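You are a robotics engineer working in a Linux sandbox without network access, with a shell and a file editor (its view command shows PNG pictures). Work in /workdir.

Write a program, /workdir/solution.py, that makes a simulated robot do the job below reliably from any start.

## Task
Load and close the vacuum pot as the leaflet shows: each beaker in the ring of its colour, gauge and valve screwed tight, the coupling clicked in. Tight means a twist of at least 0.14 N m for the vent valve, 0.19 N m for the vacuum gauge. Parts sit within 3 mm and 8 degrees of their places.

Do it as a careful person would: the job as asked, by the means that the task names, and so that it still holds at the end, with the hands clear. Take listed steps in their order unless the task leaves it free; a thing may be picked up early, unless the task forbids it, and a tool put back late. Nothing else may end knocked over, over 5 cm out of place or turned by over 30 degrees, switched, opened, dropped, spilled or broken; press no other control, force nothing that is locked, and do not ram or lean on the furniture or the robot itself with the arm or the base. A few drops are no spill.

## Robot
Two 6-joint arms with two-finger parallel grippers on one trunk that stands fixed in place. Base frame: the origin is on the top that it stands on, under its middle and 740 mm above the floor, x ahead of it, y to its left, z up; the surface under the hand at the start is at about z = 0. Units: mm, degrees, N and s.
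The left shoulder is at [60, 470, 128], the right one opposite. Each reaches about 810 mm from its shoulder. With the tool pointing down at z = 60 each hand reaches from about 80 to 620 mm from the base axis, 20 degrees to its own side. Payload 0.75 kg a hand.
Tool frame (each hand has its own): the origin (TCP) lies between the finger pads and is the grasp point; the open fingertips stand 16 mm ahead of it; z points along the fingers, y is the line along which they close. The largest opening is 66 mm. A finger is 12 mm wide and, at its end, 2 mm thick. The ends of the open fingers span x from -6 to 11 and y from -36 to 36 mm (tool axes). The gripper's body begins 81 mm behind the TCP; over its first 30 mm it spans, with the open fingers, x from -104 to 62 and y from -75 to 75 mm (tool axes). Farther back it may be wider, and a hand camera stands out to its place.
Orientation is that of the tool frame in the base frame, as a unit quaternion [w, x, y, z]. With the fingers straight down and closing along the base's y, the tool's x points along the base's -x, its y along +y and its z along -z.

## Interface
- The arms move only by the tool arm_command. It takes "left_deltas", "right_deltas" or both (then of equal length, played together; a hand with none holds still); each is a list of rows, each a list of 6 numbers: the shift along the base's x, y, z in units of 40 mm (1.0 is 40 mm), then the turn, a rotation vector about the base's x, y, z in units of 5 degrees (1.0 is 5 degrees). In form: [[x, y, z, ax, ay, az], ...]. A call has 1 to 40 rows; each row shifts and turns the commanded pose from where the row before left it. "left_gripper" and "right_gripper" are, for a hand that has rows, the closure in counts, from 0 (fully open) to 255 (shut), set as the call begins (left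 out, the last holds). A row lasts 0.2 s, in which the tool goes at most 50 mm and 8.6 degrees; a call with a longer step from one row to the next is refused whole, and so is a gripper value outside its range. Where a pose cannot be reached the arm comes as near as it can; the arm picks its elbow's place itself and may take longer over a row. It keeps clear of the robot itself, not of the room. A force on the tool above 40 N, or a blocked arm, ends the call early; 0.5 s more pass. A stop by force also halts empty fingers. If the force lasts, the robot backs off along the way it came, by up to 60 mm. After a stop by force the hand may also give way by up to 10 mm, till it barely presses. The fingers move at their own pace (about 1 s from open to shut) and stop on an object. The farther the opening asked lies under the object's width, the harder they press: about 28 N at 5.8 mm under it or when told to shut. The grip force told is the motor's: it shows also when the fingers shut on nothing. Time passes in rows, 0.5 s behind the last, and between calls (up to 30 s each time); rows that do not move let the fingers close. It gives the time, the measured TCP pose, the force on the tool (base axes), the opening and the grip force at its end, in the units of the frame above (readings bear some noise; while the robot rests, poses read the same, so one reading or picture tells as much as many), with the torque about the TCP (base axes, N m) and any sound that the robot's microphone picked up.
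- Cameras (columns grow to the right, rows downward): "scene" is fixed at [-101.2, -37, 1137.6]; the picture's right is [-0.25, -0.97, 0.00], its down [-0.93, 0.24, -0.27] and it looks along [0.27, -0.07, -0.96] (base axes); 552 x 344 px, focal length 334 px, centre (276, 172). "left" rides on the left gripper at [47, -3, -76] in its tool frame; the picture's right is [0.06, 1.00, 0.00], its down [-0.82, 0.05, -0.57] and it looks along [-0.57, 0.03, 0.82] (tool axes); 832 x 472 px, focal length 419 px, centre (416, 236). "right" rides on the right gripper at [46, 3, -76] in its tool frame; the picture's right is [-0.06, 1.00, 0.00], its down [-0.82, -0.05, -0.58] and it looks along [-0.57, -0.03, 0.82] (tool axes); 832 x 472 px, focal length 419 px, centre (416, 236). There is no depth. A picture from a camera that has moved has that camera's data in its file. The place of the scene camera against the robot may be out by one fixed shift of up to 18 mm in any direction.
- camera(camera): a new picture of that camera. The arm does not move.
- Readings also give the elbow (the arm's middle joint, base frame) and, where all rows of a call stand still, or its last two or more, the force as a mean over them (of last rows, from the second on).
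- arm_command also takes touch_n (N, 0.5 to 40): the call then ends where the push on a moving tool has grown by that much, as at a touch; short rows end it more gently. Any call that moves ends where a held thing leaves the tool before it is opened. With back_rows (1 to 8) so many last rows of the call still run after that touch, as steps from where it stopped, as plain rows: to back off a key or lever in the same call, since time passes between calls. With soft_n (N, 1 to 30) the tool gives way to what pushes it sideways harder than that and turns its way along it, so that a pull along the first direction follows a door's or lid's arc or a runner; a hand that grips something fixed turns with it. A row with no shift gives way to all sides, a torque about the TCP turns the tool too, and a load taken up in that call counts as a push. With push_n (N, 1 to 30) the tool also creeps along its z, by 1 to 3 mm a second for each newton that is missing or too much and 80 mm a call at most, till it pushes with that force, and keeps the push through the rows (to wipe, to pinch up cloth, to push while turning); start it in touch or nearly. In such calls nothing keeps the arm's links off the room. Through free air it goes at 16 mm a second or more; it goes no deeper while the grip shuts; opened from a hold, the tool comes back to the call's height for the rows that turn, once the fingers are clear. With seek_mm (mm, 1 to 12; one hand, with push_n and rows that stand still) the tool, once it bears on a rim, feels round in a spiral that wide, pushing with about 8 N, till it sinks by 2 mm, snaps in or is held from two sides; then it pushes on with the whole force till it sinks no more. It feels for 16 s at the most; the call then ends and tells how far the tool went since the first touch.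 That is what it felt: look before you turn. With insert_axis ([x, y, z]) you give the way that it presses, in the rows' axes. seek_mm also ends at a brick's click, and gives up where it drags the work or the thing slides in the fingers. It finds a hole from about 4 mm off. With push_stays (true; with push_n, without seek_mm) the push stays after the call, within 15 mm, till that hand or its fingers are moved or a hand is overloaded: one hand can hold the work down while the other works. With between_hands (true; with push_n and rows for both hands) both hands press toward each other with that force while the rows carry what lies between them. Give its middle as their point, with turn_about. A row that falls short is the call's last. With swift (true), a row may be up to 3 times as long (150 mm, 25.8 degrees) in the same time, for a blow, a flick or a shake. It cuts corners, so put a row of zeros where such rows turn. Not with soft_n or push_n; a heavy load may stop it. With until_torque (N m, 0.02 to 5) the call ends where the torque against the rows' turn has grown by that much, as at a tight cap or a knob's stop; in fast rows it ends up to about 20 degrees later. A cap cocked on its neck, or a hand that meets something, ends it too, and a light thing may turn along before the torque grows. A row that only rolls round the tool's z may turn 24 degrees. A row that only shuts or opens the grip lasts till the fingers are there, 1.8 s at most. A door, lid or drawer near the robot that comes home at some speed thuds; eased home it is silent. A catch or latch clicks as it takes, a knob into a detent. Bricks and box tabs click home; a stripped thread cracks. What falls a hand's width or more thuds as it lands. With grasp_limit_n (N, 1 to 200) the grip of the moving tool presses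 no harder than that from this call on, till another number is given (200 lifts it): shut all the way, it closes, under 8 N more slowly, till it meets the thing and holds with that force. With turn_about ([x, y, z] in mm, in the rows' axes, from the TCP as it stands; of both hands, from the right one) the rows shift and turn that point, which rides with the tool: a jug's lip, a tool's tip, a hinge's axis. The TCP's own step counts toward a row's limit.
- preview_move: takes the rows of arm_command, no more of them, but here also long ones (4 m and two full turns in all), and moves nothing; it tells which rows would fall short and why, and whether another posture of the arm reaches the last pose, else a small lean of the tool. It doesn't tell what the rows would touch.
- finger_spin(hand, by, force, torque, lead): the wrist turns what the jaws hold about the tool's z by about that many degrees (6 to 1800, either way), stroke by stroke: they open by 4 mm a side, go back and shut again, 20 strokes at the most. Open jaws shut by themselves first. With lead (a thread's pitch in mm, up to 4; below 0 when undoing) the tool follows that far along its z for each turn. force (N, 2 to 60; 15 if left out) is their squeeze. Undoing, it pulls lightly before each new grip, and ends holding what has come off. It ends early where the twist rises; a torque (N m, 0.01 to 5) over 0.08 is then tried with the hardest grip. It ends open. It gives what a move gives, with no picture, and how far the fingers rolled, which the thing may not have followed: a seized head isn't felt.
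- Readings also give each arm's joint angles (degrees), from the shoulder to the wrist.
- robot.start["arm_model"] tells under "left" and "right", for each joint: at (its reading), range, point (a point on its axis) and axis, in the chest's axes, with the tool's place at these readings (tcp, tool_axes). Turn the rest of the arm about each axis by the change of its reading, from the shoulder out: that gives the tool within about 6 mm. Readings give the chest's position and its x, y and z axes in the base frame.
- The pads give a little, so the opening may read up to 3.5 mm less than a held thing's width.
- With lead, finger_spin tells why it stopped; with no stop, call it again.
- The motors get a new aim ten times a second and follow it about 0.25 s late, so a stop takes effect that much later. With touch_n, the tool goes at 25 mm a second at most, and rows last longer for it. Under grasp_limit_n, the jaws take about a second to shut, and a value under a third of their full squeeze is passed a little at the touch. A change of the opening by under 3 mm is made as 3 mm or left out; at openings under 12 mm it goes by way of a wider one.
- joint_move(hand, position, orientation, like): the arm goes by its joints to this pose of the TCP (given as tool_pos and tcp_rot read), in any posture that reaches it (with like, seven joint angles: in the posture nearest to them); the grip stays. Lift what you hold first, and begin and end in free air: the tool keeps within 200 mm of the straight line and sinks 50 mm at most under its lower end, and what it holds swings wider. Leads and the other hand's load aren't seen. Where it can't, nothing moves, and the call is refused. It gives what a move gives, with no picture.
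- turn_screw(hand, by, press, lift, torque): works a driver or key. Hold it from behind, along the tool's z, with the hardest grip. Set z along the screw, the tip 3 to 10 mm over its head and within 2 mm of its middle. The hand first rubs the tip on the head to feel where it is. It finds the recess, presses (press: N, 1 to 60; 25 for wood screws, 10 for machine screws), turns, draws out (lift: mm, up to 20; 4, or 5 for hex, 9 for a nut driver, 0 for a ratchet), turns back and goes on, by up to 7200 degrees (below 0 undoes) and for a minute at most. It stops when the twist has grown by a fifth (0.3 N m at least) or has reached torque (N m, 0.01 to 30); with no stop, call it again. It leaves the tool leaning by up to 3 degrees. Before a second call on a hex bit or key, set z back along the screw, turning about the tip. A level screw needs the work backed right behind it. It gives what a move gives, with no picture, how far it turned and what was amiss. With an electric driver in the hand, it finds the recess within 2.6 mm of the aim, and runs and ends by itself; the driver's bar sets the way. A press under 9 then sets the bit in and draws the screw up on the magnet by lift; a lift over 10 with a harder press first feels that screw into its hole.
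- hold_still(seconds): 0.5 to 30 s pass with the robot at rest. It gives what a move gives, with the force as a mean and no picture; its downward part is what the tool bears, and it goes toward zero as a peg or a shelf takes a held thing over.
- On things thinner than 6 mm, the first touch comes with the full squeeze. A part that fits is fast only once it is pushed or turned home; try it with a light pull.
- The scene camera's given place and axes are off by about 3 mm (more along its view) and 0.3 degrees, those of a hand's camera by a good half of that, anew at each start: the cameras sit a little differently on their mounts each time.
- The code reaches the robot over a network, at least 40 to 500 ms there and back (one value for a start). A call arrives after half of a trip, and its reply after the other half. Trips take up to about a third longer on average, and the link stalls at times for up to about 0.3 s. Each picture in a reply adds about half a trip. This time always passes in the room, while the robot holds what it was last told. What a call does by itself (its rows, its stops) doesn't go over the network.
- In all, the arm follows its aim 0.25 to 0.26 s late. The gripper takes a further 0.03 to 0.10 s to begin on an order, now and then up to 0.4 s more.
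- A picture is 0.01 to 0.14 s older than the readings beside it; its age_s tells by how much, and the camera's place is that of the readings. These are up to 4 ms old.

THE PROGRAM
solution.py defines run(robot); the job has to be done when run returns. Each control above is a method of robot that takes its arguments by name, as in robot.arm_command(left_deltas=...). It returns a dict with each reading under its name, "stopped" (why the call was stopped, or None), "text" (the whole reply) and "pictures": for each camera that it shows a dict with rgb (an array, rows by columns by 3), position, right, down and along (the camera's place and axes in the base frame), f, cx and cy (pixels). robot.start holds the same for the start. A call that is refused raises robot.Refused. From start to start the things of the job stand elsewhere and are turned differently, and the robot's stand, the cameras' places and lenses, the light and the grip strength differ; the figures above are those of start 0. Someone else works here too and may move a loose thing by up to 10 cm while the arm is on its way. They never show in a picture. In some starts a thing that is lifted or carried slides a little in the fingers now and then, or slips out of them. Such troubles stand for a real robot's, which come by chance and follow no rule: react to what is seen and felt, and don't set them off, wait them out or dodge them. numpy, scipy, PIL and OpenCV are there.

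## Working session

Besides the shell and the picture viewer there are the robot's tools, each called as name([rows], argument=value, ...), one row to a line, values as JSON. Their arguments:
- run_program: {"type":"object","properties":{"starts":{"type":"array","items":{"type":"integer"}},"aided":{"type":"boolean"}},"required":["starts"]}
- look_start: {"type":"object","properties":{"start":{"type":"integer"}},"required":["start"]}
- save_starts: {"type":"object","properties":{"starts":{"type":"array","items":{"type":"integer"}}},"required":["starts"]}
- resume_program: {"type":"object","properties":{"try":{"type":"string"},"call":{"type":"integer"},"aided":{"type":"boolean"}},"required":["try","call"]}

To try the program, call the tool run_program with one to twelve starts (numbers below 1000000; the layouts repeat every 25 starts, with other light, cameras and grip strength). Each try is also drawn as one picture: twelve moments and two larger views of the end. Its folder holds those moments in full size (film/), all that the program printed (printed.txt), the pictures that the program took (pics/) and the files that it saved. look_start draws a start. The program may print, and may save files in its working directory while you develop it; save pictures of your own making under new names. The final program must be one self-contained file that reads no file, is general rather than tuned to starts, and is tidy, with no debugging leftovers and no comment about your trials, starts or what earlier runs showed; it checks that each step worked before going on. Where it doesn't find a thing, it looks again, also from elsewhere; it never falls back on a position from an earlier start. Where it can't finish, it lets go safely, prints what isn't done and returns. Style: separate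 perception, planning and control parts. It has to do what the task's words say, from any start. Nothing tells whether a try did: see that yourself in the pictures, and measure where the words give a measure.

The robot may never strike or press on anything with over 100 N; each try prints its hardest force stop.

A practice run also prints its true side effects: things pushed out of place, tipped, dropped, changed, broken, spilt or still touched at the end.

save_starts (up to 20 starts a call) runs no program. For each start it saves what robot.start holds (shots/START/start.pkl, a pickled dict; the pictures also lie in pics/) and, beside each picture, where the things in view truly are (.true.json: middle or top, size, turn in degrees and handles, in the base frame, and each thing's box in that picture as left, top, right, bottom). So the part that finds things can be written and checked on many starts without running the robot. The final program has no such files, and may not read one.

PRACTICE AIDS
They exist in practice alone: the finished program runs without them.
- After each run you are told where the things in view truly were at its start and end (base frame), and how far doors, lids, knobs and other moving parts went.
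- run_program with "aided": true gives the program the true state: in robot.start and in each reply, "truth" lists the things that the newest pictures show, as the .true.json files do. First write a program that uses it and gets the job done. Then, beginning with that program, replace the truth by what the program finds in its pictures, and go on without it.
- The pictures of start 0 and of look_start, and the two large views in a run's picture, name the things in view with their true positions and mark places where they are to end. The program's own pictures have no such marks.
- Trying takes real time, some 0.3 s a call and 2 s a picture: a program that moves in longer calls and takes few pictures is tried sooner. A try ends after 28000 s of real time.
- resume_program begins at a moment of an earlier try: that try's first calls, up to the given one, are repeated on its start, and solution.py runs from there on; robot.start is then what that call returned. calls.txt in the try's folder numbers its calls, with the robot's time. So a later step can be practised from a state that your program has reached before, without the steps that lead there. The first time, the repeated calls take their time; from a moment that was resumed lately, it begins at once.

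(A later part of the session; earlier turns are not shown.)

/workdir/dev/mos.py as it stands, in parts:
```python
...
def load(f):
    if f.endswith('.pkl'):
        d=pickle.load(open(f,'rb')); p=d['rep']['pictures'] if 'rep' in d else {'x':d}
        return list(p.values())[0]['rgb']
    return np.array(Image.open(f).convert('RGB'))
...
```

```bash
cd /workdir; cat src/10_geometry.py; cat src/30_control.py; cat dev/tools.py
```

```text
"""Load and close the vacuum pot.

The program has four parts:

* geometry:   rigid motions and the kinematics of the two arms,
* perception: models of the things, fitted to the hand cameras' pictures together
              with the errors of the arms, so that the robot calibrates itself as it looks,
* control:    moving a soft, sticking arm to where it is meant to be,
* planning:   the leaflet's steps, each one checked and if need be done again.

Units are mm, degrees, N and s. Poses are 4 x 4 matrices in the base frame.
"""
import itertools

import cv2
import numpy as np
from scipy.spatial.transform import Rotation


class Setback(Exception):
    """A step did not go as planned."""


# --------------------------------------------------------------------------------------
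# Geometry
# --------------------------------------------------------------------------------------

SIDES = ("left", "right")
MIRROR = {"left": -1.0, "right": 1.0}
UPPER_ARM = np.array([59.5, 0.0, 300.0])
FOREARM = 300.0
WRIST_TO_TCP = 199.8
TOOL_DOWN = np.diag([-1.0, 1.0, -1.0])


def turn(vector):
    """Rotation matrix of a rotation vector in degrees."""
    return cv2.Rodrigues(np.radians(np.asarray(vector, float)))[0]


def turn_vector(rotation):
    """Rotation vector, in degrees, of a rotation matrix."""
    return np.degrees(Rotation.from_matrix(rotation).as_rotvec())


def about_y(angle):
    return turn([0, angle, 0])


def about_z(angle):
    return turn([0, 0, angle])


def pose(position, rotation=None):
    result = np.eye(4)
    result[:3, 3] = position
    if rotation is not None:
        result[:3, :3] = rotation
    return result


def inverse(motion):
    return pose(-motion[:3, :3].T @ motion[:3, 3], motion[:3, :3].T)


def apply(motion, points):
    return np.asarray(points, float) @ motion[:3, :3].T + motion[:3, 3]


def shifted(motion, shift):
    return pose(motion[:3, 3] + shift, motion[:3, :3])


def at_height(motion, z):
    return shifted(motion, [0, 0, z - motion[2, 3]])


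def wrap(angle):
    return (angle + 180.0) % 360.0 - 180.0


def bearing(vector):
    return float(np.degrees(np.arctan2(vector[1], vector[0])))


def direction(angle):
    return about_z(angle)[:, 0]


def yaw_of(motion):
    return bearing(motion[:3, 0])


def tilt_of(motion):
    return float(np.degrees(np.arccos(np.clip(abs(motion[2, 2]), 0, 1))))


def tool_pose(position, heading, pitch=0.0):
    """Fingers down, the camera looking towards `heading`; `pitch` lifts the fingers that way."""
    return pose(position, about_z(heading) @ about_y(-pitch) @ TOOL_DOWN)


def heading_of(tool):
    return bearing(np.cross(tool[:3, 1], [0, 0, 1]))


def shoulder(side):
    return np.array([60.0, -470.0 * MIRROR[side], 128.0])


def azimuth(side, position):
    """Bearing of a place from the arm's shoulder."""
    return bearing(np.asarray(position)[:2] - shoulder(side)[:2])


def forward(side, joints):
    """Nominal TCP pose, and a point on each joint's axis with the axis itself."""
    sign = MIRROR[side]
    point, frame = shoulder(side), np.eye(3)
    links = (np.zeros(3), UPPER_ARM, [0, 0, FOREARM], np.zeros(3), np.zeros(3), [0, 0, WRIST_TO_TCP])
    points, axes = [], []
    for angle, rolls, link in zip(joints, (1, 0, 0, 1, 0, 1), links):
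        axis = np.array([0.0, 0.0, sign] if rolls else [0.0, 1.0, 0.0])
        points.append(point)
        axes.append(frame @ axis)
        frame = frame @ turn(axis * angle)
        point = point + frame @ link
    return pose(point, frame), np.array(points), np.array(axes)


def jacobian(side, joints, point):
    """Shift of `point` (mm) and turn of the tool (degrees) for one degree of each joint."""
    _, points, axes = forward(side, joints)
    return np.vstack([np.radians(np.cross(axes, point - points)).T, axes.T])


def solve_joints(side, tool):
    """Joint angles (elbow up) of a nominal TCP pose."""
    sign = MIRROR[side]
    wrist = tool[:3, 3] - WRIST_TO_TCP * tool[:3, 2] - shoulder(side)
    reach, upper = np.hypot(wrist[0], wrist[1]), np.linalg.norm(UPPER_ARM)
    crank = np.degrees(np.arctan2(UPPER_ARM[0], UPPER_ARM[2]))
    cosine = (wrist @ wrist - upper ** 2 - FOREARM ** 2) / (2 * upper * FOREARM)
    bend = np.arccos(np.clip(cosine, -1, 1))
    lean = np.arctan2(reach, wrist[2]) - np.arctan2(FOREARM * np.sin(bend), upper + FOREARM * np.cos(bend))
    waist, lift, elbow = bearing(wrist), np.degrees(lean) - crank, np.degrees(bend) + crank
    rest = (about_z(waist) @ about_y(lift + elbow)).T @ tool[:3, :3]
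    return np.array([sign * waist, lift, elbow, sign * bearing(rest[:2, 2]),
                     np.degrees(np.arccos(np.clip(rest[2, 2], -1, 1))),
                     sign * bearing([-rest[2, 0], rest[2, 1]])])


def within_range(joints):
    """Whether the joints keep a margin from their stops and from the stretched arm."""
    return bool(np.all(joints > [-170, -100, 22, -120, 8, -173]) and np.all(joints < [170, 67, 172, 120, 123, 173]))


def pose_error(actual, wanted, point=(0, 0, 0)):
    """Shift of a point of the tool, and turn, that lead from `actual` to `wanted`."""
    return np.r_[apply(wanted, point) - apply(actual, point), turn_vector(wanted[:3, :3] @ actual[:3, :3].T)]


class Calibration:
    """How an arm and its camera differ from their readings.

    The 17 errors are: joint offsets (6), shift (3) and tilt (2) of the arm's foot,
    shift (3) and turn (3) of the camera on its mount.
    """

    SPREAD = np.r_[0.8, 0.8, 0.8, 2.0, 2.0, 2.0, 5.0, 5.0, 3.0, 0.25, 0.25, [1.2] * 3, [0.15] * 3]

    def __init__(self, side, mount):
        self.side = side
        self.mount = mount
        self.errors = np.zeros(len(self.SPREAD))

    def _foot(self):
        centre = shoulder(self.side) * [1, 1, 0]
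        tilt = turn([self.errors[9], self.errors[10], 0])
        return pose(centre - tilt @ centre + self.errors[6:9], tilt)

    def tool(self, joints):
        return self._foot() @ forward(self.side, joints + self.errors[:6])[0]

    def joints(self, tool):
        return solve_joints(self.side, inverse(self._foot()) @ tool) - self.errors[:6]

    def camera_in_tool(self):
        return pose(self.mount[:3, 3] + self.errors[11:14], turn(self.errors[14:17]) @ self.mount[:3, :3])

    def camera(self, joints):
        return self.tool(joints) @ self.camera_in_tool()


# --------------------------------------------------------------------------------------
# Control
# --------------------------------------------------------------------------------------

FULL_OPENING = 66.0
FIRM = 200.0


def read_joints(reply, side):
    """The six joint angles, refined by the more finely told TCP pose."""
    told = np.delete(np.array(reply[side + "_joint angles"], float), 2)
    w, x, y, z = reply[side + "_tcp_rot"]
    tool = pose(reply[side + "_tool_pos"], Rotation.from_quat([x, y, z, w]).as_matrix())
    nominal = forward(side, told)[0]
    weights = 1 / np.array([0.1, 0.1, 0.1, 0.06, 0.06, 0.06])
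    slopes = weights[:, None] * jacobian(side, told, nominal[:3, 3])
    misfit = weights * pose_error(nominal, tool)
    return told + np.linalg.solve(slopes.T @ slopes + np.eye(6) / 0.04 ** 2, slopes.T @ misfit)


class Arm:
    """One arm, steered in true coordinates.

    Each joint sags under gravity and sticks within a dead band round its aim. The arm's
    aim is therefore set ahead of the wanted angles by the expected lag.
    """

    JUMP = np.array([0.08, 0.15, 0.12, 0.12, 0.13, 0.12])

    def __init__(self, robot, calibration):
        self.robot = robot
        self.side = calibration.side
        self.calibration = calibration
        self.load = 0.0
        self.bias = np.zeros(6)
        self._read(robot.start)
        self.aim = self.joints + self._lag(self.joints)[0]
        self.drive = np.zeros(6)

    @property
    def tool(self):
        return self.calibration.tool(self.joints)

    def _read(self, reply):
        self.joints = read_joints(reply, self.side)
        self.force = np.array(reply[self.side + "_ft_force"], float)
        self.twist = float(reply[self.side + "_ft_torque"][2])
        self.opening = float(reply[self.side + "_gripper_width"])
        self.squeeze = float(reply[self.side + "_finger_force"])
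        self.report = reply["text"]

    def _lag(self, joints):
        """Middle and half width of each joint's dead band."""
        tool, points, axes = forward(self.side, joints)
        masses = ((1, 0.79, 0.25 * points[1] + 0.75 * points[2]), (2, 0.74, 0.37 * points[2] + 0.63 * points[3]),
                  (5, 0.8, apply(tool, [15, 0, -115])), (5, self.load, tool[:3, 3]))
        lift, elbow = (sum(np.cross(centre - points[j], [0, 0, -9.81e-3 * mass]) @ axes[j]
                           for link, mass, centre in masses if link >= j) for j in (1, 2))
        middle = np.array([0, -0.185 * lift, -0.1 * elbow, 0, 0, 0]) + self.bias
        return middle, np.array([0.16, 0.55 + 0.055 * abs(lift), 0.42, 0.18, 0.22, 0.18])

    def _send(self, aims, opening=None, row_turn=8.3, **options):
        """Play the joint aims as rows; returns why the robot stopped, if it did."""
        rows = []
        last = forward(self.side, self.aim)[0]
        for aim in aims:
            following = forward(self.side, aim)[0]
            step = pose_error(last, following)
            parts = int(max(np.linalg.norm(step[:3]) / 48, np.linalg.norm(step[3:]) / row_turn)) + 1
            rows += [(step / parts / [40, 40, 40, 5, 5, 5]).tolist()] * parts
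            last = following
        if opening is not None:
            options[self.side + "_gripper"] = int(round(255 * (1 - np.clip(opening / FULL_OPENING, 0, 1))))
        for first in range(0, len(rows), 40):
            reply = self.robot.arm_command(**{self.side + "_deltas": rows[first:first + 40]}, **options)
            self._read(reply)
            if reply["stopped"]:
                self.aim, self.drive = self.joints.copy(), np.zeros(6)
                return reply["stopped"]
        self.aim = np.array(aims[-1])
        return None

    def _follow(self, path, free=True):
        """Lead the joints along a path, allowing for sag and dead bands."""
        start, start_lag, start_drive = self.joints, self.aim - self.joints, self.drive
        start_middle = self._lag(start)[0]
        reached, drive, travel, aims = start.copy(), start_drive.copy(), np.zeros(6), []
        for joints in path:
            moving = np.abs(joints - reached) > 0.03
            drive[moving] = np.sign(joints - reached)[moving]
            travel[moving] += np.abs(joints - reached)[moving]
            reached[moving] = joints[moving]
            middle, half = self._lag(joints)
            near = start_lag + middle - start_middle + 0.7 * half * (drive - start_drive)
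            share = 1 - np.exp(-(travel / 0.6) ** 2)
            aims.append(reached + share * (middle + drive * half) + (1 - share) * near)
        stopped = self._send(aims)
        if stopped:
            raise Setback(f"the {self.side} arm was stopped: {stopped}")
        stuck = (np.abs(self.joints - start) < 0.04) & (travel > 0.04)
        self.drive = drive * np.where(stuck, 0.7, 1.0)
        if free:
            self.bias[1:3] += (0.15 * share * np.clip(reached - self.joints, -0.6, 0.6))[1:3]
        if np.abs(self.joints - reached).max() > 6:
            raise Setback(f"the {self.side} arm did not get where it was sent")

    def reaches(self, goal):
        return within_range(self.calibration.joints(goal))

    def move(self, goal, speed=35.0, free=True):
        """Go to a pose in a straight line, easing in and out; `speed` is in mm a row."""
        if not self.reaches(goal):
            raise Setback(f"the {self.side} arm cannot reach {np.round(goal[:3, 3])}")
        start, swing = self.tool[:3, 3], self.calibration.joints(goal) - self.joints
        rows = int(1.5 * max(np.linalg.norm(goal[:3, 3] - start), np.abs(swing).max() * 4.5) / speed) + 1
        phase = np.arange(1, rows + 1) / rows
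        path = [self.calibration.joints(pose(start + (goal[:3, 3] - start) * part,
                                             self.calibration.tool(self.joints + swing * part)[:3, :3]))
                for part in phase ** 2 * (3 - 2 * phase)]
        self._follow(path, free)

    def nudge(self, goal, slack, point=(0, 0, 0), free=True):
        """A small move made with as few joints as will do, since each joint that moves adds its own jump.

        `slack` is what may be off: sideways and in height (mm), in tilt and in heading (degrees).
        """
        weights = 1 / np.array(slack, float)[[0, 0, 1, 2, 2, 3]]
        error = weights * pose_error(self.tool, goal, point)
        place = apply(forward(self.side, self.joints)[0], point)
        slopes = weights[:, None] * jacobian(self.side, self.joints, place)
        scatter = (self.JUMP * np.linalg.norm(slopes, axis=0)) ** 2
        options = []
        for used in itertools.product((0.0, 1.0), repeat=6):
            step = np.linalg.lstsq(slopes * used, error, rcond=None)[0]
            if np.abs(step).max() > 0.03:
                options.append((np.sum((error - slopes @ step) ** 2) + scatter @ used, step))
        if options:
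            self._follow([self.joints + min(options, key=lambda option: option[0])[1]], free)

    def is_at(self, goal, slack, point=(0, 0, 0)):
        error = pose_error(self.tool, goal, point)
        sizes = np.hypot(*error[:2]), abs(error[2]), np.hypot(*error[3:5]), abs(error[5])
        return bool(np.all(np.less(sizes, slack)))

    def settle(self, goal, slack, point=(0, 0, 0), tries=10):
        for _ in range(tries):
            if self.is_at(goal, slack, point):
                return
            self.nudge(goal, slack, point)

    def grip(self, opening, limit=FIRM, rows=1):
        """Set the fingers. The aim goes to the middle of the dead bands, where the arm neither pushes nor moves."""
        stopped = self._send([self.joints + self._lag(self.joints)[0]] * rows, opening, grasp_limit_n=limit)
        self.drive = np.zeros(6)
        if stopped:
            raise Setback(f"the {self.side} hand was stopped: {stopped}")

    def roll(self, angle, step=22.0, sink=0.0, **options):
        """Roll the wrist clockwise, as seen from above, while the aim sinks by `sink`."""
        rows = int(abs(angle) / step) + 1
        lowered = solve_joints(self.side, shifted(forward(self.side, self.aim)[0], [0, 0, -sink]))
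        change = np.r_[(lowered - self.aim)[:5], angle * MIRROR[self.side]]
        aims = [self.aim + change * (row + 1) / rows for row in range(rows)]
        self.drive[5] = np.sign(change[5])
        return self._send(aims, row_turn=23.5, **options)

import pickle
np.set_printoptions(suppress=True,linewidth=220,precision=2)
class Rec:
    def __init__(s,robot):
        s.r=robot; s.log=[('start',{},robot.start)]; s.start=robot.start; s.Refused=robot.Refused; s.clock=0
    def __getattr__(s,n):
        def f(**k):
            rep=getattr(s.r,n)(**k); s.log.append((n,k,rep)); s.clock=rep.get('clock',s.clock); return rep
        return f
    def note(s,**k): s.log.append(('note',k,{}))
    def save(s): pickle.dump(s.log,open('log.pkl','wb'))
CAL12={'right':[.25,.23,-.47,-1.02,-1.04,-.78,-5.08,1.74,-.79,-.06,-.21,1.08,1.61,-.75,.07,-.15,-.03],'left':[-.55,-.1,-.06,1.94,1.97,1.33,6.34,2.51,.84,.03,.13,1.02,.62,-.48,-.13,-.02,-.02]}
def arm12(robot,side):
    c=Calibration(side,np.eye(4)); c.errors=np.array(CAL12[side]); return Arm(robot,c)
def P_(x,y,z,h,p=0): return tool_pose([x,y,z],h,p)
def truth(robot,*names):
    for t in robot.camera(camera='scene')['truth']:
        if any(n in t['name'] for n in names) and 'leaflet' not in t['name'] and 'board' not in t['name']: print('  TRUE',t['name'],t['centre'],t['yaw'],t['tilt'],t['foot_top_z'])
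def extra(A): return [l for l in A.report.split('\n') if not l.startswith(('left','right','chest','clock'))] or ''
def show(A,T=None,tag=''):
    print(A.side[0],tag,A.tool[:3,3].round(1),'e',(-pose_error(A.tool,T)).round(1) if T is not None else '','q5 %.1f'%A.joints[5],'lag',(A.aim-A.joints-A._lag(A.joints)[0]).round(2),'f',A.force,A.twist,'w',A.opening,A.squeeze,A.robot.clock,extra(A))
def rebase(A,dz=0):
    T=shifted(forward(A.side,A.joints)[0],[0,0,dz]); x,y,z,w=Rotation.from_matrix(T[:3,:3]).as_quat()
    rep=A.robot.joint_move(hand=A.side,position=T[:3,3].tolist(),orientation=[w,x,y,z]); A._read(rep); A.aim=solve_joints(A.side,T); A.drive=np.zeros(6); show(A,None,'rebase')
```

```bash
cd /workdir; cat dev/vis.py; cat dev/ba.py; cat dev/mos.py; cat dev/pp.sh dev/lg.py; cat dev/e19.py
```

```text
import sys; sys.path.insert(0,'/workdir/dev')
from base import *
import cv2
def shots(f):
    log=pickle.load(open(f,'rb')); out=[]; last=log[0][2]; tgt=None; qs={}
    for n,k,rep in log:
        if n=='note' and 'target' in k: tgt=k['target']
        if 'left_tool_pos' in rep: prev=last; last=rep
        if n=='camera' and k['camera']!='scene':
            s=k['camera']; p=rep['pictures'][s]
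            out.append(dict(side=s,rgb=p['rgb'],C=np.array(p['position']),Rc=orth(np.array([p['right'],p['down'],p['along']]).T),f=p['f'],rep=last,prev=prev,tgt=tgt,truth=rep.get('truth'),p=np.array(last[s+'_tool_pos']),R=q2R(last[s+'_tcp_rot'])))
    return out
def orth(M): u,_,v=np.linalg.svd(M); return u@v
def proj(X,C,Rc,f=418.7,cx=415.5,cy=235.5):
    Y=(X-C)@Rc; return np.c_[cx+f*Y[:,0]/Y[:,2],cy+f*Y[:,1]/Y[:,2]],Y[:,2]
def circ(x,y,z,r,n=90):
    a=np.linspace(0,2*np.pi,n,endpoint=False); return np.c_[x+r*np.cos(a),y+r*np.sin(a),np.full(n,z)]
def draw(im,X,C,Rc,col=(0,255,0),sc=1):
    u,d=proj(X,C,Rc)
    for (a,b),z in zip((u+0.5)*sc-0.5,d):
        if z>10 and abs(a)<5000 and abs(b)<5000: cv2.circle(im,(int(a*16),int(b*16)),12,col,-1,cv2.LINE_AA,4)
def mosaic(ims,cols,f='/workdir/pics/v.png',sc=1,rot=True):
    ims=[cv2.resize(i[::-1,::-1] if rot else i,None,fx=sc,fy=sc,interpolation=cv2.INTER_AREA) for i in ims]
    while len(ims)%cols: ims.append(np.zeros_like(ims[0]))
    cv2.imwrite(f,np.vstack([np.hstack(ims[i:i+cols]) for i in range(0,len(ims),cols)])[:,:,::-1])
from vis import *
MASK={s:np.load(f'/workdir/dev/mask_{s}.npy')>0 for s in ('left','right')}
def C_(x,y,z,r,n=None):
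    n=n or int(max(16,min(160,r*2.2)))
    a=np.linspace(0,2*np.pi,n,endpoint=False)
    return np.c_[x+r*np.cos(a),y+r*np.sin(a),np.full(n,z)],np.c_[-np.sin(a),np.cos(a),0*a]
def L_(a,b,st=4):
    a=np.array(a,float);b=np.array(b,float);n=max(3,int(np.linalg.norm(b-a)/st)); t=(np.arange(n)+.5)/n
    return a+t[:,None]*(b-a),np.tile((b-a)/np.linalg.norm(b-a),(n,1))
def rect(x,y,z,hx,hy,st=5):
    c=[(x-hx,y-hy,z),(x+hx,y-hy,z),(x+hx,y+hy,z),(x-hx,y+hy,z)]
    r=[L_(c[i],c[(i+1)%4],st) for i in range(4)]
    return np.vstack([a for a,b in r]),np.vstack([b for a,b in r])
def hidden(X,C,solids):
    # solids: (x,y,rin,rout,z0,z1)
    h=np.zeros(len(X),bool); D=C-X
    for x,y,ri,ro,z0,z1 in solids:
        t0=np.maximum((z0+.3-X[:,2])/D[:,2],0); t1=(z1-.3-X[:,2])/D[:,2]
        P=X[:,:2]-[x,y]; d=D[:,:2]
        tm=np.clip(-(P*d).sum(1)/((d*d).sum(1)+1e-9),t0,np.maximum(t0,t1))
        r=lambda t:np.linalg.norm(P+t[:,None]*d,axis=1)
        h|=(t1>t0)&(r(tm)<ro-.2)&(np.maximum(r(t0),r(t1))>ri+.2)
    return h
def prep(s):
    im=np.sqrt(s['rgb'].astype(np.float32)+8)
    im=cv2.GaussianBlur(im,(0,0),0.7)
    s['gx']=cv2.Sobel(im,cv2.CV_32F,1,0,ksize=3)/8; s['gy']=cv2.Sobel(im,cv2.CV_32F,0,1,ksize=3)/8
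def samp(im,u): 
    sh=u.shape[:-1]; u=u.reshape(-1,2).astype(np.float32); n=len(u); m=-(-n//1000)*1000
    U=np.zeros((m,2),np.float32);U[:n]=u
    r=cv2.remap(im,U.reshape(-1,1000,2),None,cv2.INTER_LINEAR)
    return r.reshape(m,-1)[:n].reshape(sh+(-1,))
def vispts(s,X,T,C,Rc):
    u,d=proj(X,C,Rc); u2,_=proj(X+0.05*T,C,Rc); t=u2-u; t/=np.linalg.norm(t,axis=1)[:,None]+1e-12
    ok=(d>20)&(u[:,0]>3)&(u[:,0]<828)&(u[:,1]>3)&(u[:,1]<468)
    ii=np.where(ok)[0]; ok[ii]=~MASK[s['side']][u[ii,1].astype(int),u[ii,0].astype(int)]
    return u,np.c_[t[:,1],-t[:,0]],ok
def resp(s,u,n):
    gx=samp(s['gx'],u); gy=samp(s['gy'],u)
    a=np.linalg.norm(gx*n[...,:1]+gy*n[...,1:],axis=-1); b=np.linalg.norm(gx*n[...,1:]-gy*n[...,:1],axis=-1)
    return a,b
def coarse(s,X,T,C,Rc,W=48,st=2):
    u,n,ok=vispts(s,X,T,C,Rc); 
    gx,gy=s['gx'],s['gy']; maps=[]
    for k in range(12):
        a=k*np.pi/12; A=np.linalg.norm(gx*np.cos(a)+gy*np.sin(a),axis=2); B=np.linalg.norm(gx*np.sin(a)-gy*np.cos(a),axis=2)
        m=np.clip(A-2*B,0,0.5); m[MASK[s['side']]]=0; maps.append(cv2.GaussianBlur(cv2.dilate(m,np.ones((3,3))),(0,0),1.5))
    maps=np.array(maps); best=(-1,)
    g=np.arange(-W,W+1,st)
    for a in g:
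      Rs=[Rc@rv([np.degrees(a/418.7),np.degrees(b/418.7),0]) for b in g]
      for R in Rs:
        v,_=proj(X[ok],C,R); v=np.round(v).astype(int); k=np.round(np.arctan2(n[ok,1],n[ok,0])/np.pi*12).astype(int)%12
        i=(v[:,0]>=0)&(v[:,0]<832)&(v[:,1]>=0)&(v[:,1]<472)
        sc=maps[k[i],v[i,1],v[i,0]].sum()
        if sc>best[0]: best=(sc,R)
    return best[1]
def measure(s,X,T,C,Rc,W):
    u,n,ok=vispts(s,X,T,C,Rc); u=u[ok];n=n[ok]
    t=np.arange(-W,W+.01,.5); a,b=resp(s,u[:,None]+t[None,:,None]*n[:,None],n[:,None])
    g=a*(a>1.5*b); pk=np.zeros_like(g); pk[:,1:-1]=np.minimum(g[:,1:-1],0.6)*((a[:,1:-1]>=a[:,2:])&(a[:,1:-1]>a[:,:-2]))
    k=np.clip(np.argmax(pk*np.exp(-.5*(t/(W*.6))**2),1),1,len(t)-2); i=np.arange(len(u))
    y0,y1,y2=a[i,k-1],a[i,k],a[i,k+1]; off=t[k]+.25*(y0-y2)/np.minimum(y0-2*y1+y2,-1e-6)
    good=pk[i,k]>0.08; idx=np.where(ok)[0][good]
    return idx,(u+off[:,None]*n)[good],n[good],np.minimum(pk[i,k][good]/.3,1)
def fitpose(s,X,T,C,Rc,sol,Ws=(12,9,6,4,3,2.5),C0=None,R0=None,sp=8,sr=3):
    C0=C if C0 is None else C0; R0=Rc if R0 is None else R0
    for W in Ws:
        v=~hidden(X,C,sol); Xv=X[v]; idx,m,n,w=measure(s,Xv,T[v],C,Rc,W); P=Xv[idx]
        for it in range(4):
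            r=((proj(P,C,Rc)[0]-m)*n).sum(1); J=[]
            for k in range(6):
                e=np.eye(6)[k]*.01; J.append((((proj(P,C+e[:3],rv(e[3:])@Rc)[0]-m)*n).sum(1)-r)/.01)
            J=np.array(J).T; sg=W/5; ww=w/(1+(r/sg)**2)/sg**2/4
            Pr=np.diag([1/sp**2]*3+[1/sr**2]*3); x=np.r_[C-C0,lg(Rc@R0.T)]
            H=J.T@(J*ww[:,None])+Pr; d=-np.linalg.solve(H,J.T@(ww*r)+Pr@x)
            C=C+d[:3]; Rc=rv(d[3:])@Rc
    return C,Rc,H,(np.mean(np.abs(r)<0.7),len(r),np.median(np.abs(r)))
def stack(cs): return np.vstack([c[0] for c in cs]),np.vstack([c[1] for c in cs])
def profile(S,x,y,rs,zs,sol=(),dmax=400):
    acc=np.zeros((len(zs),len(rs))); cnt=np.zeros_like(acc)+1e-9
    a=np.linspace(0,2*np.pi,48,endpoint=False)
    Z,Rr,A=np.meshgrid(zs,rs,a,indexing='ij'); X=np.c_[x+(Rr*np.cos(A)).ravel(),y+(Rr*np.sin(A)).ravel(),Z.ravel()]; T=np.c_[-np.sin(A).ravel(),np.cos(A).ravel(),0*A.ravel()]
    for s in S:
        if np.linalg.norm(s['Ct']-[x,y,np.mean(zs)])>dmax: continue
        u,n,ok=vispts(s,X,T,s['Ct'],s['Rt'])
        if not ok.any(): continue
        ok&=~hidden(X,s['Ct'],sol); v=np.zeros(len(X))
        if not ok.any(): continue
        p,q=resp(s,u[ok],n[ok]); v[ok]=np.sqrt(np.clip(p-q,0,1))
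        acc+=v.reshape(Z.shape).sum(2); cnt+=ok.reshape(Z.shape).sum(2)
    return acc/(cnt+20)
def showprof(m,rs,zs,px=8,title=''):
    k=px*(rs[1]-rs[0]); im=cv2.resize(((m/m.max())**2*255).astype(np.uint8)[::-1],None,fx=k,fy=k,interpolation=cv2.INTER_LINEAR); im=cv2.applyColorMap(im,cv2.COLORMAP_INFERNO)
    for r in np.arange(np.ceil(rs[0]/5)*5,rs[-1],5): cv2.putText(im,'%d'%r,(int((r-rs[0])*px),im.shape[0]-2),0,.35,(255,255,255))
    for z in np.arange(np.ceil(zs[0]/5)*5,zs[-1],5): cv2.putText(im,'%d'%z,(0,int((zs[-1]-z)*px)+4),0,.35,(255,255,255))
    mx=cv2.dilate(m,np.ones((7,7))); pk=sorted([(round(m[i,j],2),round(float(rs[j]),2),round(float(zs[i]),2)) for i,j in zip(*np.where((m==mx)&(m>.45*m.max())))],reverse=True)[:12]
    print(title,[tuple(float(x) for x in p) for p in pk])
    return im
def tile(ims,f='/workdir/pics/v.png'):
    h=max(i.shape[0] for i in ims); cv2.imwrite(f,np.hstack([np.pad(i,((0,h-i.shape[0]),(0,6),(0,0))) for i in ims]))
from scipy.optimize import least_squares
def gtau(side,q,load=0):
    p,R,F=fk(side,q,True); o=[f[0] for f in F]
    ms=[(1,.79,o[1]+.75*(o[2]-o[1])),(2,.74,o[2]+.63*(o[3]-o[2])),(5,.8,o[3]+R@[15,0,85]),(5,load,p)]
    return np.array([sum(np.cross((c-F[j][0])/1000,[0,0,-9.81*m])@F[j][1] for k,m,c in ms if k>=j) for j in range(6)])
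def nomMount(S,side):
    ss=[s for s in S if s['side']==side]
    return np.mean([s['R'].T@(s['C']-s['p']) for s in ss],0),orth(np.mean([s['R'].T@s['Rc'] for s in ss],0))
def setq(S):
    for side in('left','right'):
        if not any(s['side']==side for s in S): continue
        t,M=nomMount(S,side)
        for s in S:
            if s['side']==side:
                s['mt'],s['mR']=t,M; R=s['Rc']@M.T; s['q']=ik(side,s['C']-R@t,R); s['tau']=gtau(side,s['q'])
def model(x,s):
    q=s['q']+x[:6]+x[12:18]*s['tau']+x[18:24]*np.tanh(s['tau']/.05)
    p,R=fk(s['side'],q)
    if len(x)>24:
        o=np.array([60,-470*SG[s['side']],0]); B=rv([x[27],x[28],0]); p=o+B@(p-o)+x[24:27]; R=B@R
    return p+R@(s['mt']+x[6:9]),R@rv(x[9:12])@s['mR']
def fitkin(ss,sig):
    sig=np.array(sig,float)
    Ls=[np.linalg.cholesky(np.linalg.inv(np.linalg.inv(s['H'])*4+np.diag([.3**2]*3+[.05**2]*3))).T for s in ss]
    def res(x,raw=False):
        out=[]
        for s,L in zip(ss,Ls):
            C,R=model(x*sig,s); e=np.r_[C-s['Ct'],lg(R@s['Rt'].T)]
            if raw: out.append(e); continue
            e=L@e; n=np.linalg.norm(e); out.append(e*np.sqrt(9*np.log1p(n*n/9))/(n+1e-9))
        return np.array(out) if raw else np.r_[np.concatenate(out),x]
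    r=least_squares(res,np.zeros(len(sig)))
    return r.x*sig,res(r.x,True),r.cost,np.sqrt(np.diag(np.linalg.inv(r.jac.T@r.jac)))*sig
def ortho(S,x,y,z,hx,hy,px=4,dmax=330,med=True):
    # image: up = +x, right = -y
    a=np.arange(hx,-hx,-1/px)-.5/px; b=np.arange(hy,-hy,-1/px)-.5/px; A,B=np.meshgrid(a,b,indexing='ij'); X=np.c_[x+A.ravel(),y+B.ravel(),np.full(A.size,z)]
    acc=[]
    for s in S:
        if np.linalg.norm(s['Ct']-[x,y,z])>dmax: continue
        u,_,ok=vispts(s,X,np.tile([1.,0,0],(len(X),1)),s['Ct'],s['Rt'])
        if ok.mean()<.2: continue
        v=samp(s['rgb'],u).astype(np.float32); v[~ok]=np.nan; acc.append(v)
    im=np.nan_to_num(np.nanmean(acc,0)).reshape(A.shape+(3,)); im=np.clip(im*255/np.percentile(im,99.5),0,255).astype(np.uint8)[:,:,::-1].copy()
    for t in np.arange(-(hy//10)*10,hy,10): cv2.line(im,(int((hy-t)*px),0),(int((hy-t)*px),6),(0,255,0)); cv2.putText(im,'%d'%t,(int((hy-t)*px)-8,16),0,.33,(0,255,255))
    for t in np.arange(-(hx//10)*10,hx,10): cv2.line(im,(0,int((hx-t)*px)),(6,int((hx-t)*px)),(0,255,0)); cv2.putText(im,'%d'%t,(8,int((hx-t)*px)+3),0,.33,(0,255,255))
    return im
def load12():
    S=shots('/workdir/runs/005_start12/log.pkl'); setq(S)
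    for s,(C,R,H) in zip(S,pickle.load(open('/workdir/dev/poses12.pkl','rb'))): s['Ct'],s['Rt'],s['H']=C,R,H; prep(s)
    return S
import sys,pickle,numpy as np
from PIL import Image, ImageDraw
def load(f):
    if f.endswith('.pkl'):
        d=pickle.load(open(f,'rb')); p=d['rep']['pictures'] if 'rep' in d else {'x':d}
        return list(p.values())[0]['rgb']
    return np.array(Image.open(f).convert('RGB'))
if __name__=='__main__':
    out,cols,sc=sys.argv[1],int(sys.argv[2]),float(sys.argv[3])
    ims=[]
    for f in sys.argv[4:]:
        im=Image.fromarray(load(f))
        if im.size==(832,472): im=im.rotate(180)
        im=im.resize((int(832*sc),int(472*sc)),Image.LANCZOS)
        ImageDraw.Draw(im).text((3,3),f.split('/')[-1],fill=(255,255,0))
        ims.append(np.array(im))
    while len(ims)%cols: ims.append(np.zeros_like(ims[0]))
    Image.fromarray(np.vstack([np.hstack(ims[i:i+cols]) for i in range(0,len(ims),cols)])).save(out)
#!/bin/bash
sed 's/  */ /g; s/\[ /[/g; s/ \]/]/g' ${1:-$(ls -d /workdir/runs/* | tail -1)}/printed.txt
import pickle,sys,glob
f=sys.argv[1] if len(sys.argv)>1 else sorted(glob.glob('/workdir/runs/*'))[-1]
log=pickle.load(open(f+'/log.pkl','rb'))
for n,k,rep in log[1:]:
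    print(n,len(k.get('right_deltas',[])), ' | '.join(l for l in rep.get('text','').split('\n') if not l.startswith(('left','chest','right_tcp','right_ft','right_f','right_e','right joints'))))
def run(robot):
    robot=Rec(robot); L=arm12(robot,'left'); R=arm12(robot,'right')
    def both(n): robot.note(target=n); robot.camera(camera='left'); robot.camera(camera='right')
    try:
        R.aim=R.joints+R._lag(R.joints)[0]+np.array([.2,-.58,.92,.3,-.58,.32]); T=R.tool; truth(robot,'coupling','lid'); robot.camera(camera='right')
        for i in range(16):
            R._send([solve_joints('right',shifted(forward('right',R.aim)[0],[0,0,-2]))]); show(R,None,'push')
            if i%3==2: truth(robot,'coupling','lid')
            if R.force[2]>33: break
        truth(robot,'coupling','lid'); both('coupling'); R.grip(30); R.move(at_height(T,200)); truth(robot,'coupling','lid'); both('coupling')
    finally: robot.save()
```

View /workdir/start0/pics/000_scene.png

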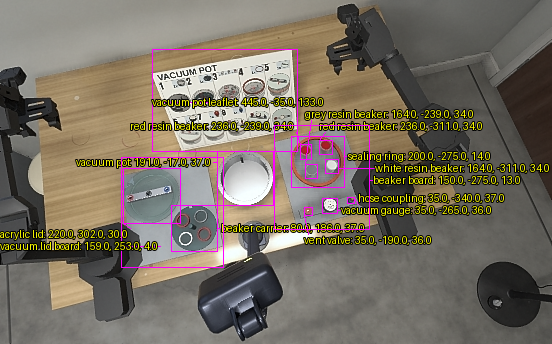

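View /workdir/start0/pics/000_right.png

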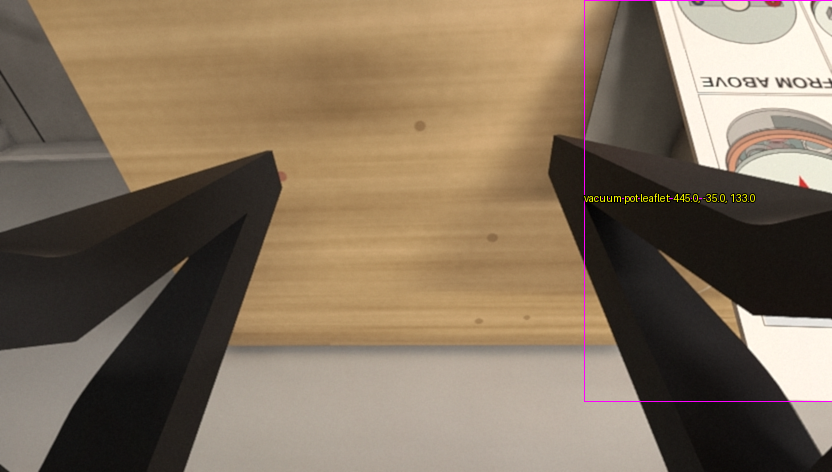

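```bash
cd /workdir
python3 - <<'E'
import json,glob
for s in (0,12,7):
    for t in json.load(open(f'shots/{s}/pics/000_scene.true.json')) if False else []: pass
import os
print(os.listdir('shots/0'),os.listdir('shots/0/pics'))
d=json.load(open(glob.glob('shots/0/pics/*scene.true.json')[0]))
for t in (d if isinstance(d,list) else d['things']): print(t)
E
ls runs/005_start12/pics | head -70 | tr '\n' ' '
```

```text
['start.pkl', 'pics'] ['000_scene.png', '000_left.json', '000_left.png', '000_scene.json', '000_scene.true.json', '000_right.true.json', '000_right.png', '000_left.true.json', '000_right.json']
{'name': 'vacuum pot', 'centre': [191.0, -17.0, 37.0], 'size': [186.0, 186.0, 74.0], 'yaw': -93.0, 'tilt': 0, 'foot_top_z': [0.0, 74.0], 'box': [217, 151, 273, 205]}
{'name': 'beaker carrier', 'centre': [80.0, 186.0, 37.0], 'size': [151.0, 151.0, 58.0], 'yaw': -91.0, 'tilt': 0, 'foot_top_z': [8.0, 66.0], 'box': [171, 205, 217, 251]}
{'name': 'red resin beaker', 'centre': [236.0, -311.0, 34.0], 'size': [36.0, 38.0, 52.0], 'yaw': -90.0, 'tilt': 0, 'foot_top_z': [8.0, 60.0], 'box': [319, 140, 332, 154]}
{'name': 'red resin beaker', 'centre': [236.0, -239.0, 34.0], 'size': [36.0, 38.0, 52.0], 'yaw': -90.0, 'tilt': 0, 'foot_top_z': [8.0, 60.0], 'box': [300, 144, 311, 159]}
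{'name': 'grey resin beaker', 'centre': [164.0, -239.0, 34.0], 'size': [36.0, 38.0, 52.0], 'yaw': -90.0, 'tilt': 0, 'foot_top_z': [8.0, 60.0], 'box': [305, 164, 317, 178]}
{'name': 'white resin beaker', 'centre': [164.0, -311.0, 34.0], 'size': [36.0, 38.0, 52.0], 'yaw': -90.0, 'tilt': 0, 'foot_top_z': [8.0, 60.0], 'box': [325, 159, 338, 173]}
{'name': 'sealing ring', 'centre': [200.0, -275.0, 14.0], 'size': [184.0, 184.0, 12.0], 'yaw': -90.0, 'tilt': 0, 'foot_top_z': [8.0, 20.0], 'box': [291, 136, 344, 187]}
{'name': 'acrylic lid', 'centre': [220.0, 302.0, 30.0], 'size': [186.0, 186.0, 44.0], 'yaw': -91.0, 'tilt': 0, 'foot_top_z': [8.0, 52.0], 'box': [123, 168, 180, 223]}
{'name': 'vacuum gauge', 'centre': [35.0, -265.0, 36.0], 'size': [46.0, 46.0, 42.0], 'yaw': -90.0, 'tilt': 0, 'foot_top_z': [15.0, 57.0], 'box': [322, 198, 337, 213]}
{'name': 'vent valve', 'centre': [35.0, -190.0, 36.0], 'size': [26.0, 26.0, 42.0], 'yaw': -90.0, 'tilt': 0, 'foot_top_z': [15.0, 57.0], 'box': [304, 207, 312, 215]}
{'name': 'hose coupling', 'centre': [35.0, -340.0, 37.0], 'size': [18.0, 18.0, 52.0], 'yaw': -90.0, 'tilt': 0, 'foot_top_z': [11.0, 63.0], 'box': [347, 197, 354, 203]}
{'name': 'beaker board', 'centre': [150.0, -275.0, 13.0], 'size': [260.0, 320.0, 25.0], 'yaw': -90.0, 'tilt': 0, 'foot_top_z': [0.0, 25.0], 'box': [274, 125, 369, 229]}
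{'name': 'vacuum pot leaflet', 'centre': [445.0, -35.0, 133.0], 'size': [420.0, 193.0, 265.0], 'yaw': -93.0, 'tilt': 0, 'foot_top_z': [0.0, 265.0], 'box': [152, 49, 297, 151]}
{'name': 'vacuum lid board', 'centre': [159.0, 253.0, 4.0], 'size': [300.0, 320.0, 8.0], 'yaw': -91.0, 'tilt': 0, 'foot_top_z': [0.0, 8.0], 'box': [121, 157, 223, 267]}
000_left.json 000_left.png 000_right.json 000_right.png 000_scene.json 000_scene.png 004_right.json 004_right.png 007_right.json 007_right.png 009_right.json 009_right.png 012_right.json 012_right.png 015_right.json 015_right.png 017_right.json 017_right.png 020_right.json 020_right.png 022_right.json 022_right.png 025_right.json 025_right.png 027_right.json 027_right.png 032_right.json 032_right.png 034_right.json 034_right.png 037_right.json 037_right.png 039_right.json 039_right.png 041_right.json 041_right.png 044_right.json 044_right.png 046_right.json 046_right.png 052_right.json 052_right.png 054_right.json 054_right.png 057_right.json 057_right.png 060_right.json 060_right.png 062_right.json 062_right.png 065_right.json 065_right.png 067_right.json 067_right.png 070_right.json 070_right.png 072_right.json 072_right.png 075_right.json 075_right.png 077_right.json 077_right.png 079_right.json 079_right.png 171_left.json 171_left.png 174_left.json 174_left.png 176_left.json 176_left.png 
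```

```bash
cd /workdir; P=runs/005_start12/pics; python3 dev/mos.py pics/v.png 2 1 $P/004_right.png $P/025_right.png $P/062_right.png $P/174_left.png; python3 - <<'E'
import json,glob
for s in range(25):
    d=json.load(open(f'shots/{s}/pics/000_scene.true.json'))
    print([ (t['centre'][:2],t['yaw']) for t in d if 'leaflet' in t['name']],end=' ')
E
```

```text
Traceback (most recent call last):
  File "<stdin>", line 4, in <module>
TypeError: string indices must be integers, not 'str'
```

View /workdir/pics/v.png

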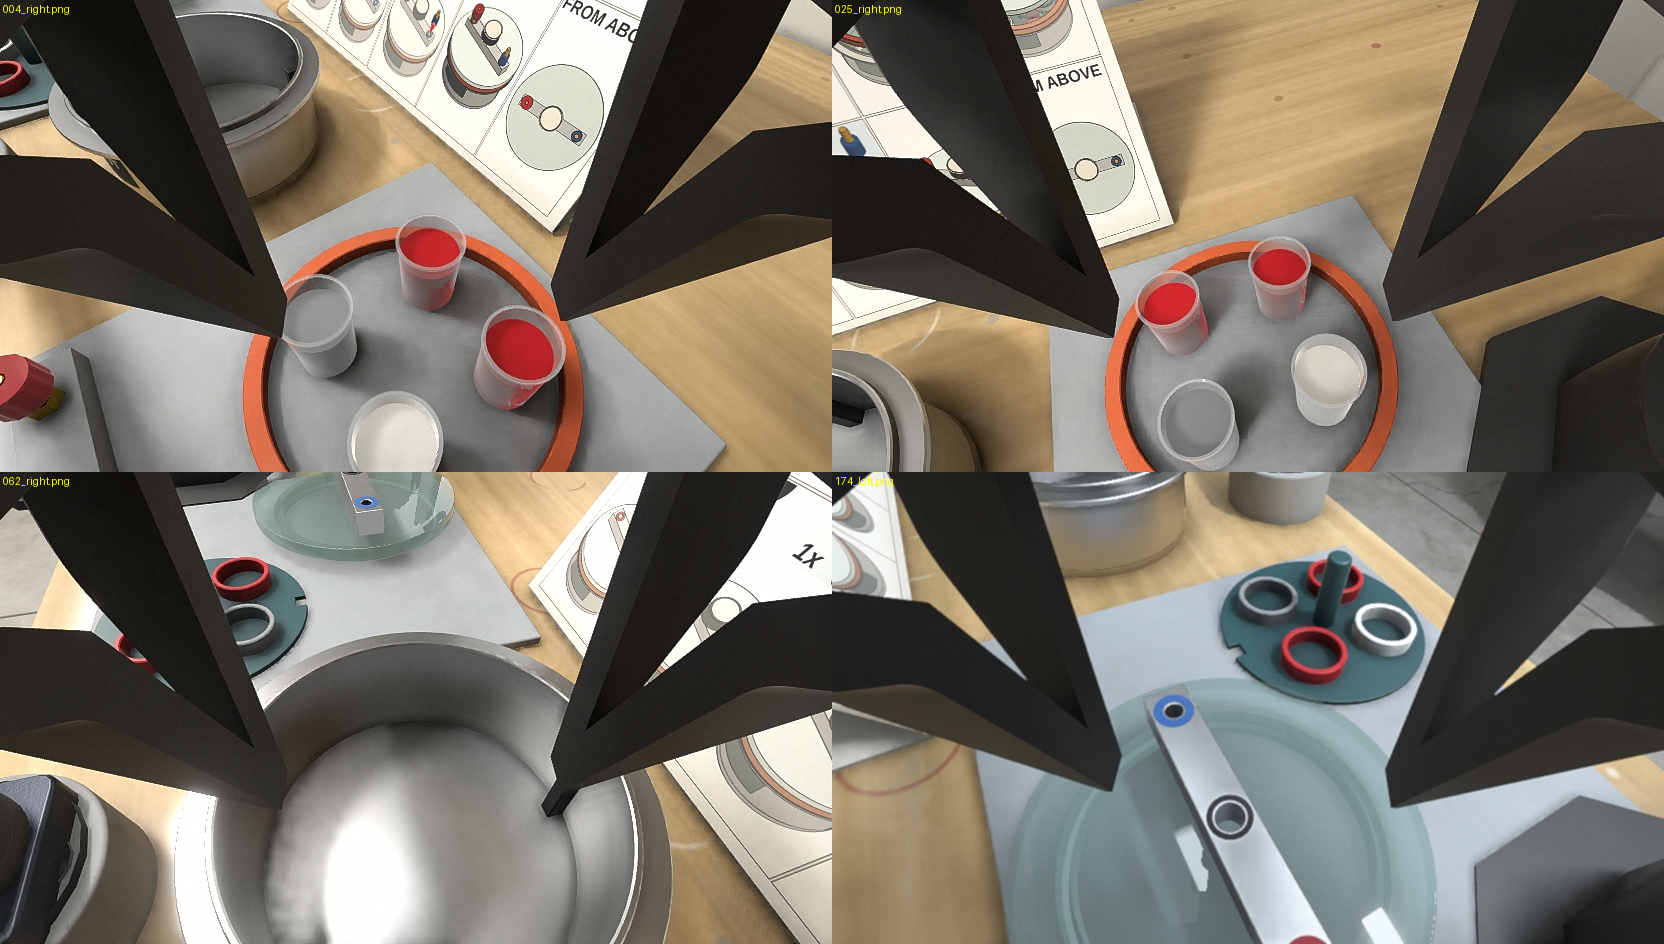

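```bash
cd /workdir; python3 - <<'E'
import json,glob
for s in range(25):
    d=json.load(open(f'shots/{s}/pics/000_scene.true.json')); d=d if isinstance(d,list) else d['things']
    print([ (t['centre'][:2],t['yaw']) for t in d if 'leaflet' in t['name']],end=' ')
E
echo; grep -h -B1 -A6 "preview_move" runs/02[2-7]*/calls.txt | cut -c1-220 | head -30; cat runs/026_start12/printed.txt | cut -c1-420 | tail -12; cat dev/e18.py
```

```text
[([445.0, -35.0], -93.0)] [([443.0, -22.0], -88.0)] [] [] [([444.0, -50.0], -89.0)] [([437.0, -44.0], -90.0)] [([439.0, -14.0], -89.0)] [] [([441.0, -20.0], -89.0)] [] [] [] [] [] [([442.0, -44.0], -95.0)] [] [([444.0, -19.0], -94.0)] [] [] [([429.0, -40.0], -92.0)] [([440.0, -20.0], -90.0)] [] [] [] [([440.0, -20.0], -90.0)] 
1 4.7 s arm_command
2 4.9 s preview_move
3 5.2 s preview_move
4 5.4 s preview_move
5 5.6 s preview_move
6 5.9 s preview_move
7 6.1 s preview_move
8 6.3 s preview_move
9 6.6 s preview_move
10 6.8 s preview_move
11 7.1 s preview_move
12 7.3 s preview_move
13 7.5 s preview_move
14 7.8 s preview_move
15 8.0 s preview_move
16 8.2 s preview_move
17 8.4 s preview_move
18 8.7 s preview_move
19 8.9 s preview_move
20 9.2 s preview_move
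21 9.4 s preview_move
22 9.7 s preview_move
23 9.9 s preview_move
24 10.1 s preview_move
25 10.4 s preview_move
26 10.6 s preview_move
27 10.8 s preview_move
28 11.1 s preview_move
29 11.3 s preview_move
30 11.5 s preview_move
  File "<frozen runpy>", line 88, in _run_code
  File "solution.py", line 392, in run
    T=P_(35,-341,85,h,20); R.move(T); R.settle(T,(.8,3,1,5)); robot.camera(camera='right'); R.grip(32); T=at_height(T,43); R.move(T,10); R.settle(T,(.5,1.5,.7,5)); show(R,T)
                                                                                                                           ~~~~~~^^^^^^
  File "solution.py", line 314, in move
    self._follow(path, free)
    ~~~~~~~~~~~~^^^^^^^^^^^^
  File "solution.py", line 299, in _follow
    raise Setback(f"the {self.side} arm did not get where it was sent")
<run_path>.Setback: the right arm did not get where it was sent
def run(robot):
    robot=Rec(robot); L=arm12(robot,'left'); R=arm12(robot,'right')
    def both(n): robot.note(target=n); robot.camera(camera='left'); robot.camera(camera='right')
    try:
        rebase(R,4)
        h=90; R.move(P_(35,-320,200,h,-15))
        robot.note(target='coupling')
        T=P_(35,-335,85,h,-15); R.move(T); R.settle(T,(.8,3,1,5)); robot.camera(camera='right'); R.grip(32); T=at_height(T,44); R.move(T,10); R.settle(T,(.5,1.5,.7,5)); show(R,T)
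        R.grip(0,FIRM,3); show(R,T); robot.camera(camera='right'); R.move(at_height(T,70),6); show(R,at_height(T,70)); R.move(at_height(T,200)); truth(robot,'coupling'); robot.camera(camera='right')
        L.move(P_(170,220,180,-87,45)); tip=T[:3,:3].T@[0,-6,-32]; print(tip)
        h=90
        R.move(P_(177,-81,200,h,-15))
        for x,y in ((176,-81),(177,-81),(175,-81),(176,-80),(176,-82)):
            T=P_(x,y+6,150,h,-15); R.move(T); R.settle(T,(.35,1.5,.8,5),tip); show(R,T,'hover'); truth(robot,'coupling','lid'); both('coupling')
            for z in (145,141):
                T=at_height(T,z); R.move(T,free=False); show(R,T,'  d')
            if R.tool[2,3]<142.5: break
        else: return
        for i in range(14):
            R._send([solve_joints('right',shifted(forward('right',R.aim)[0],[0,0,-2]))]); show(R,None,'push')
            if i%3==2: truth(robot,'coupling','lid')
            if R.force[2]>30: break
        both('coupling'); R.grip(30); R.move(at_height(T,200)); truth(robot,'coupling','lid'); both('coupling')
    finally: robot.save()
```

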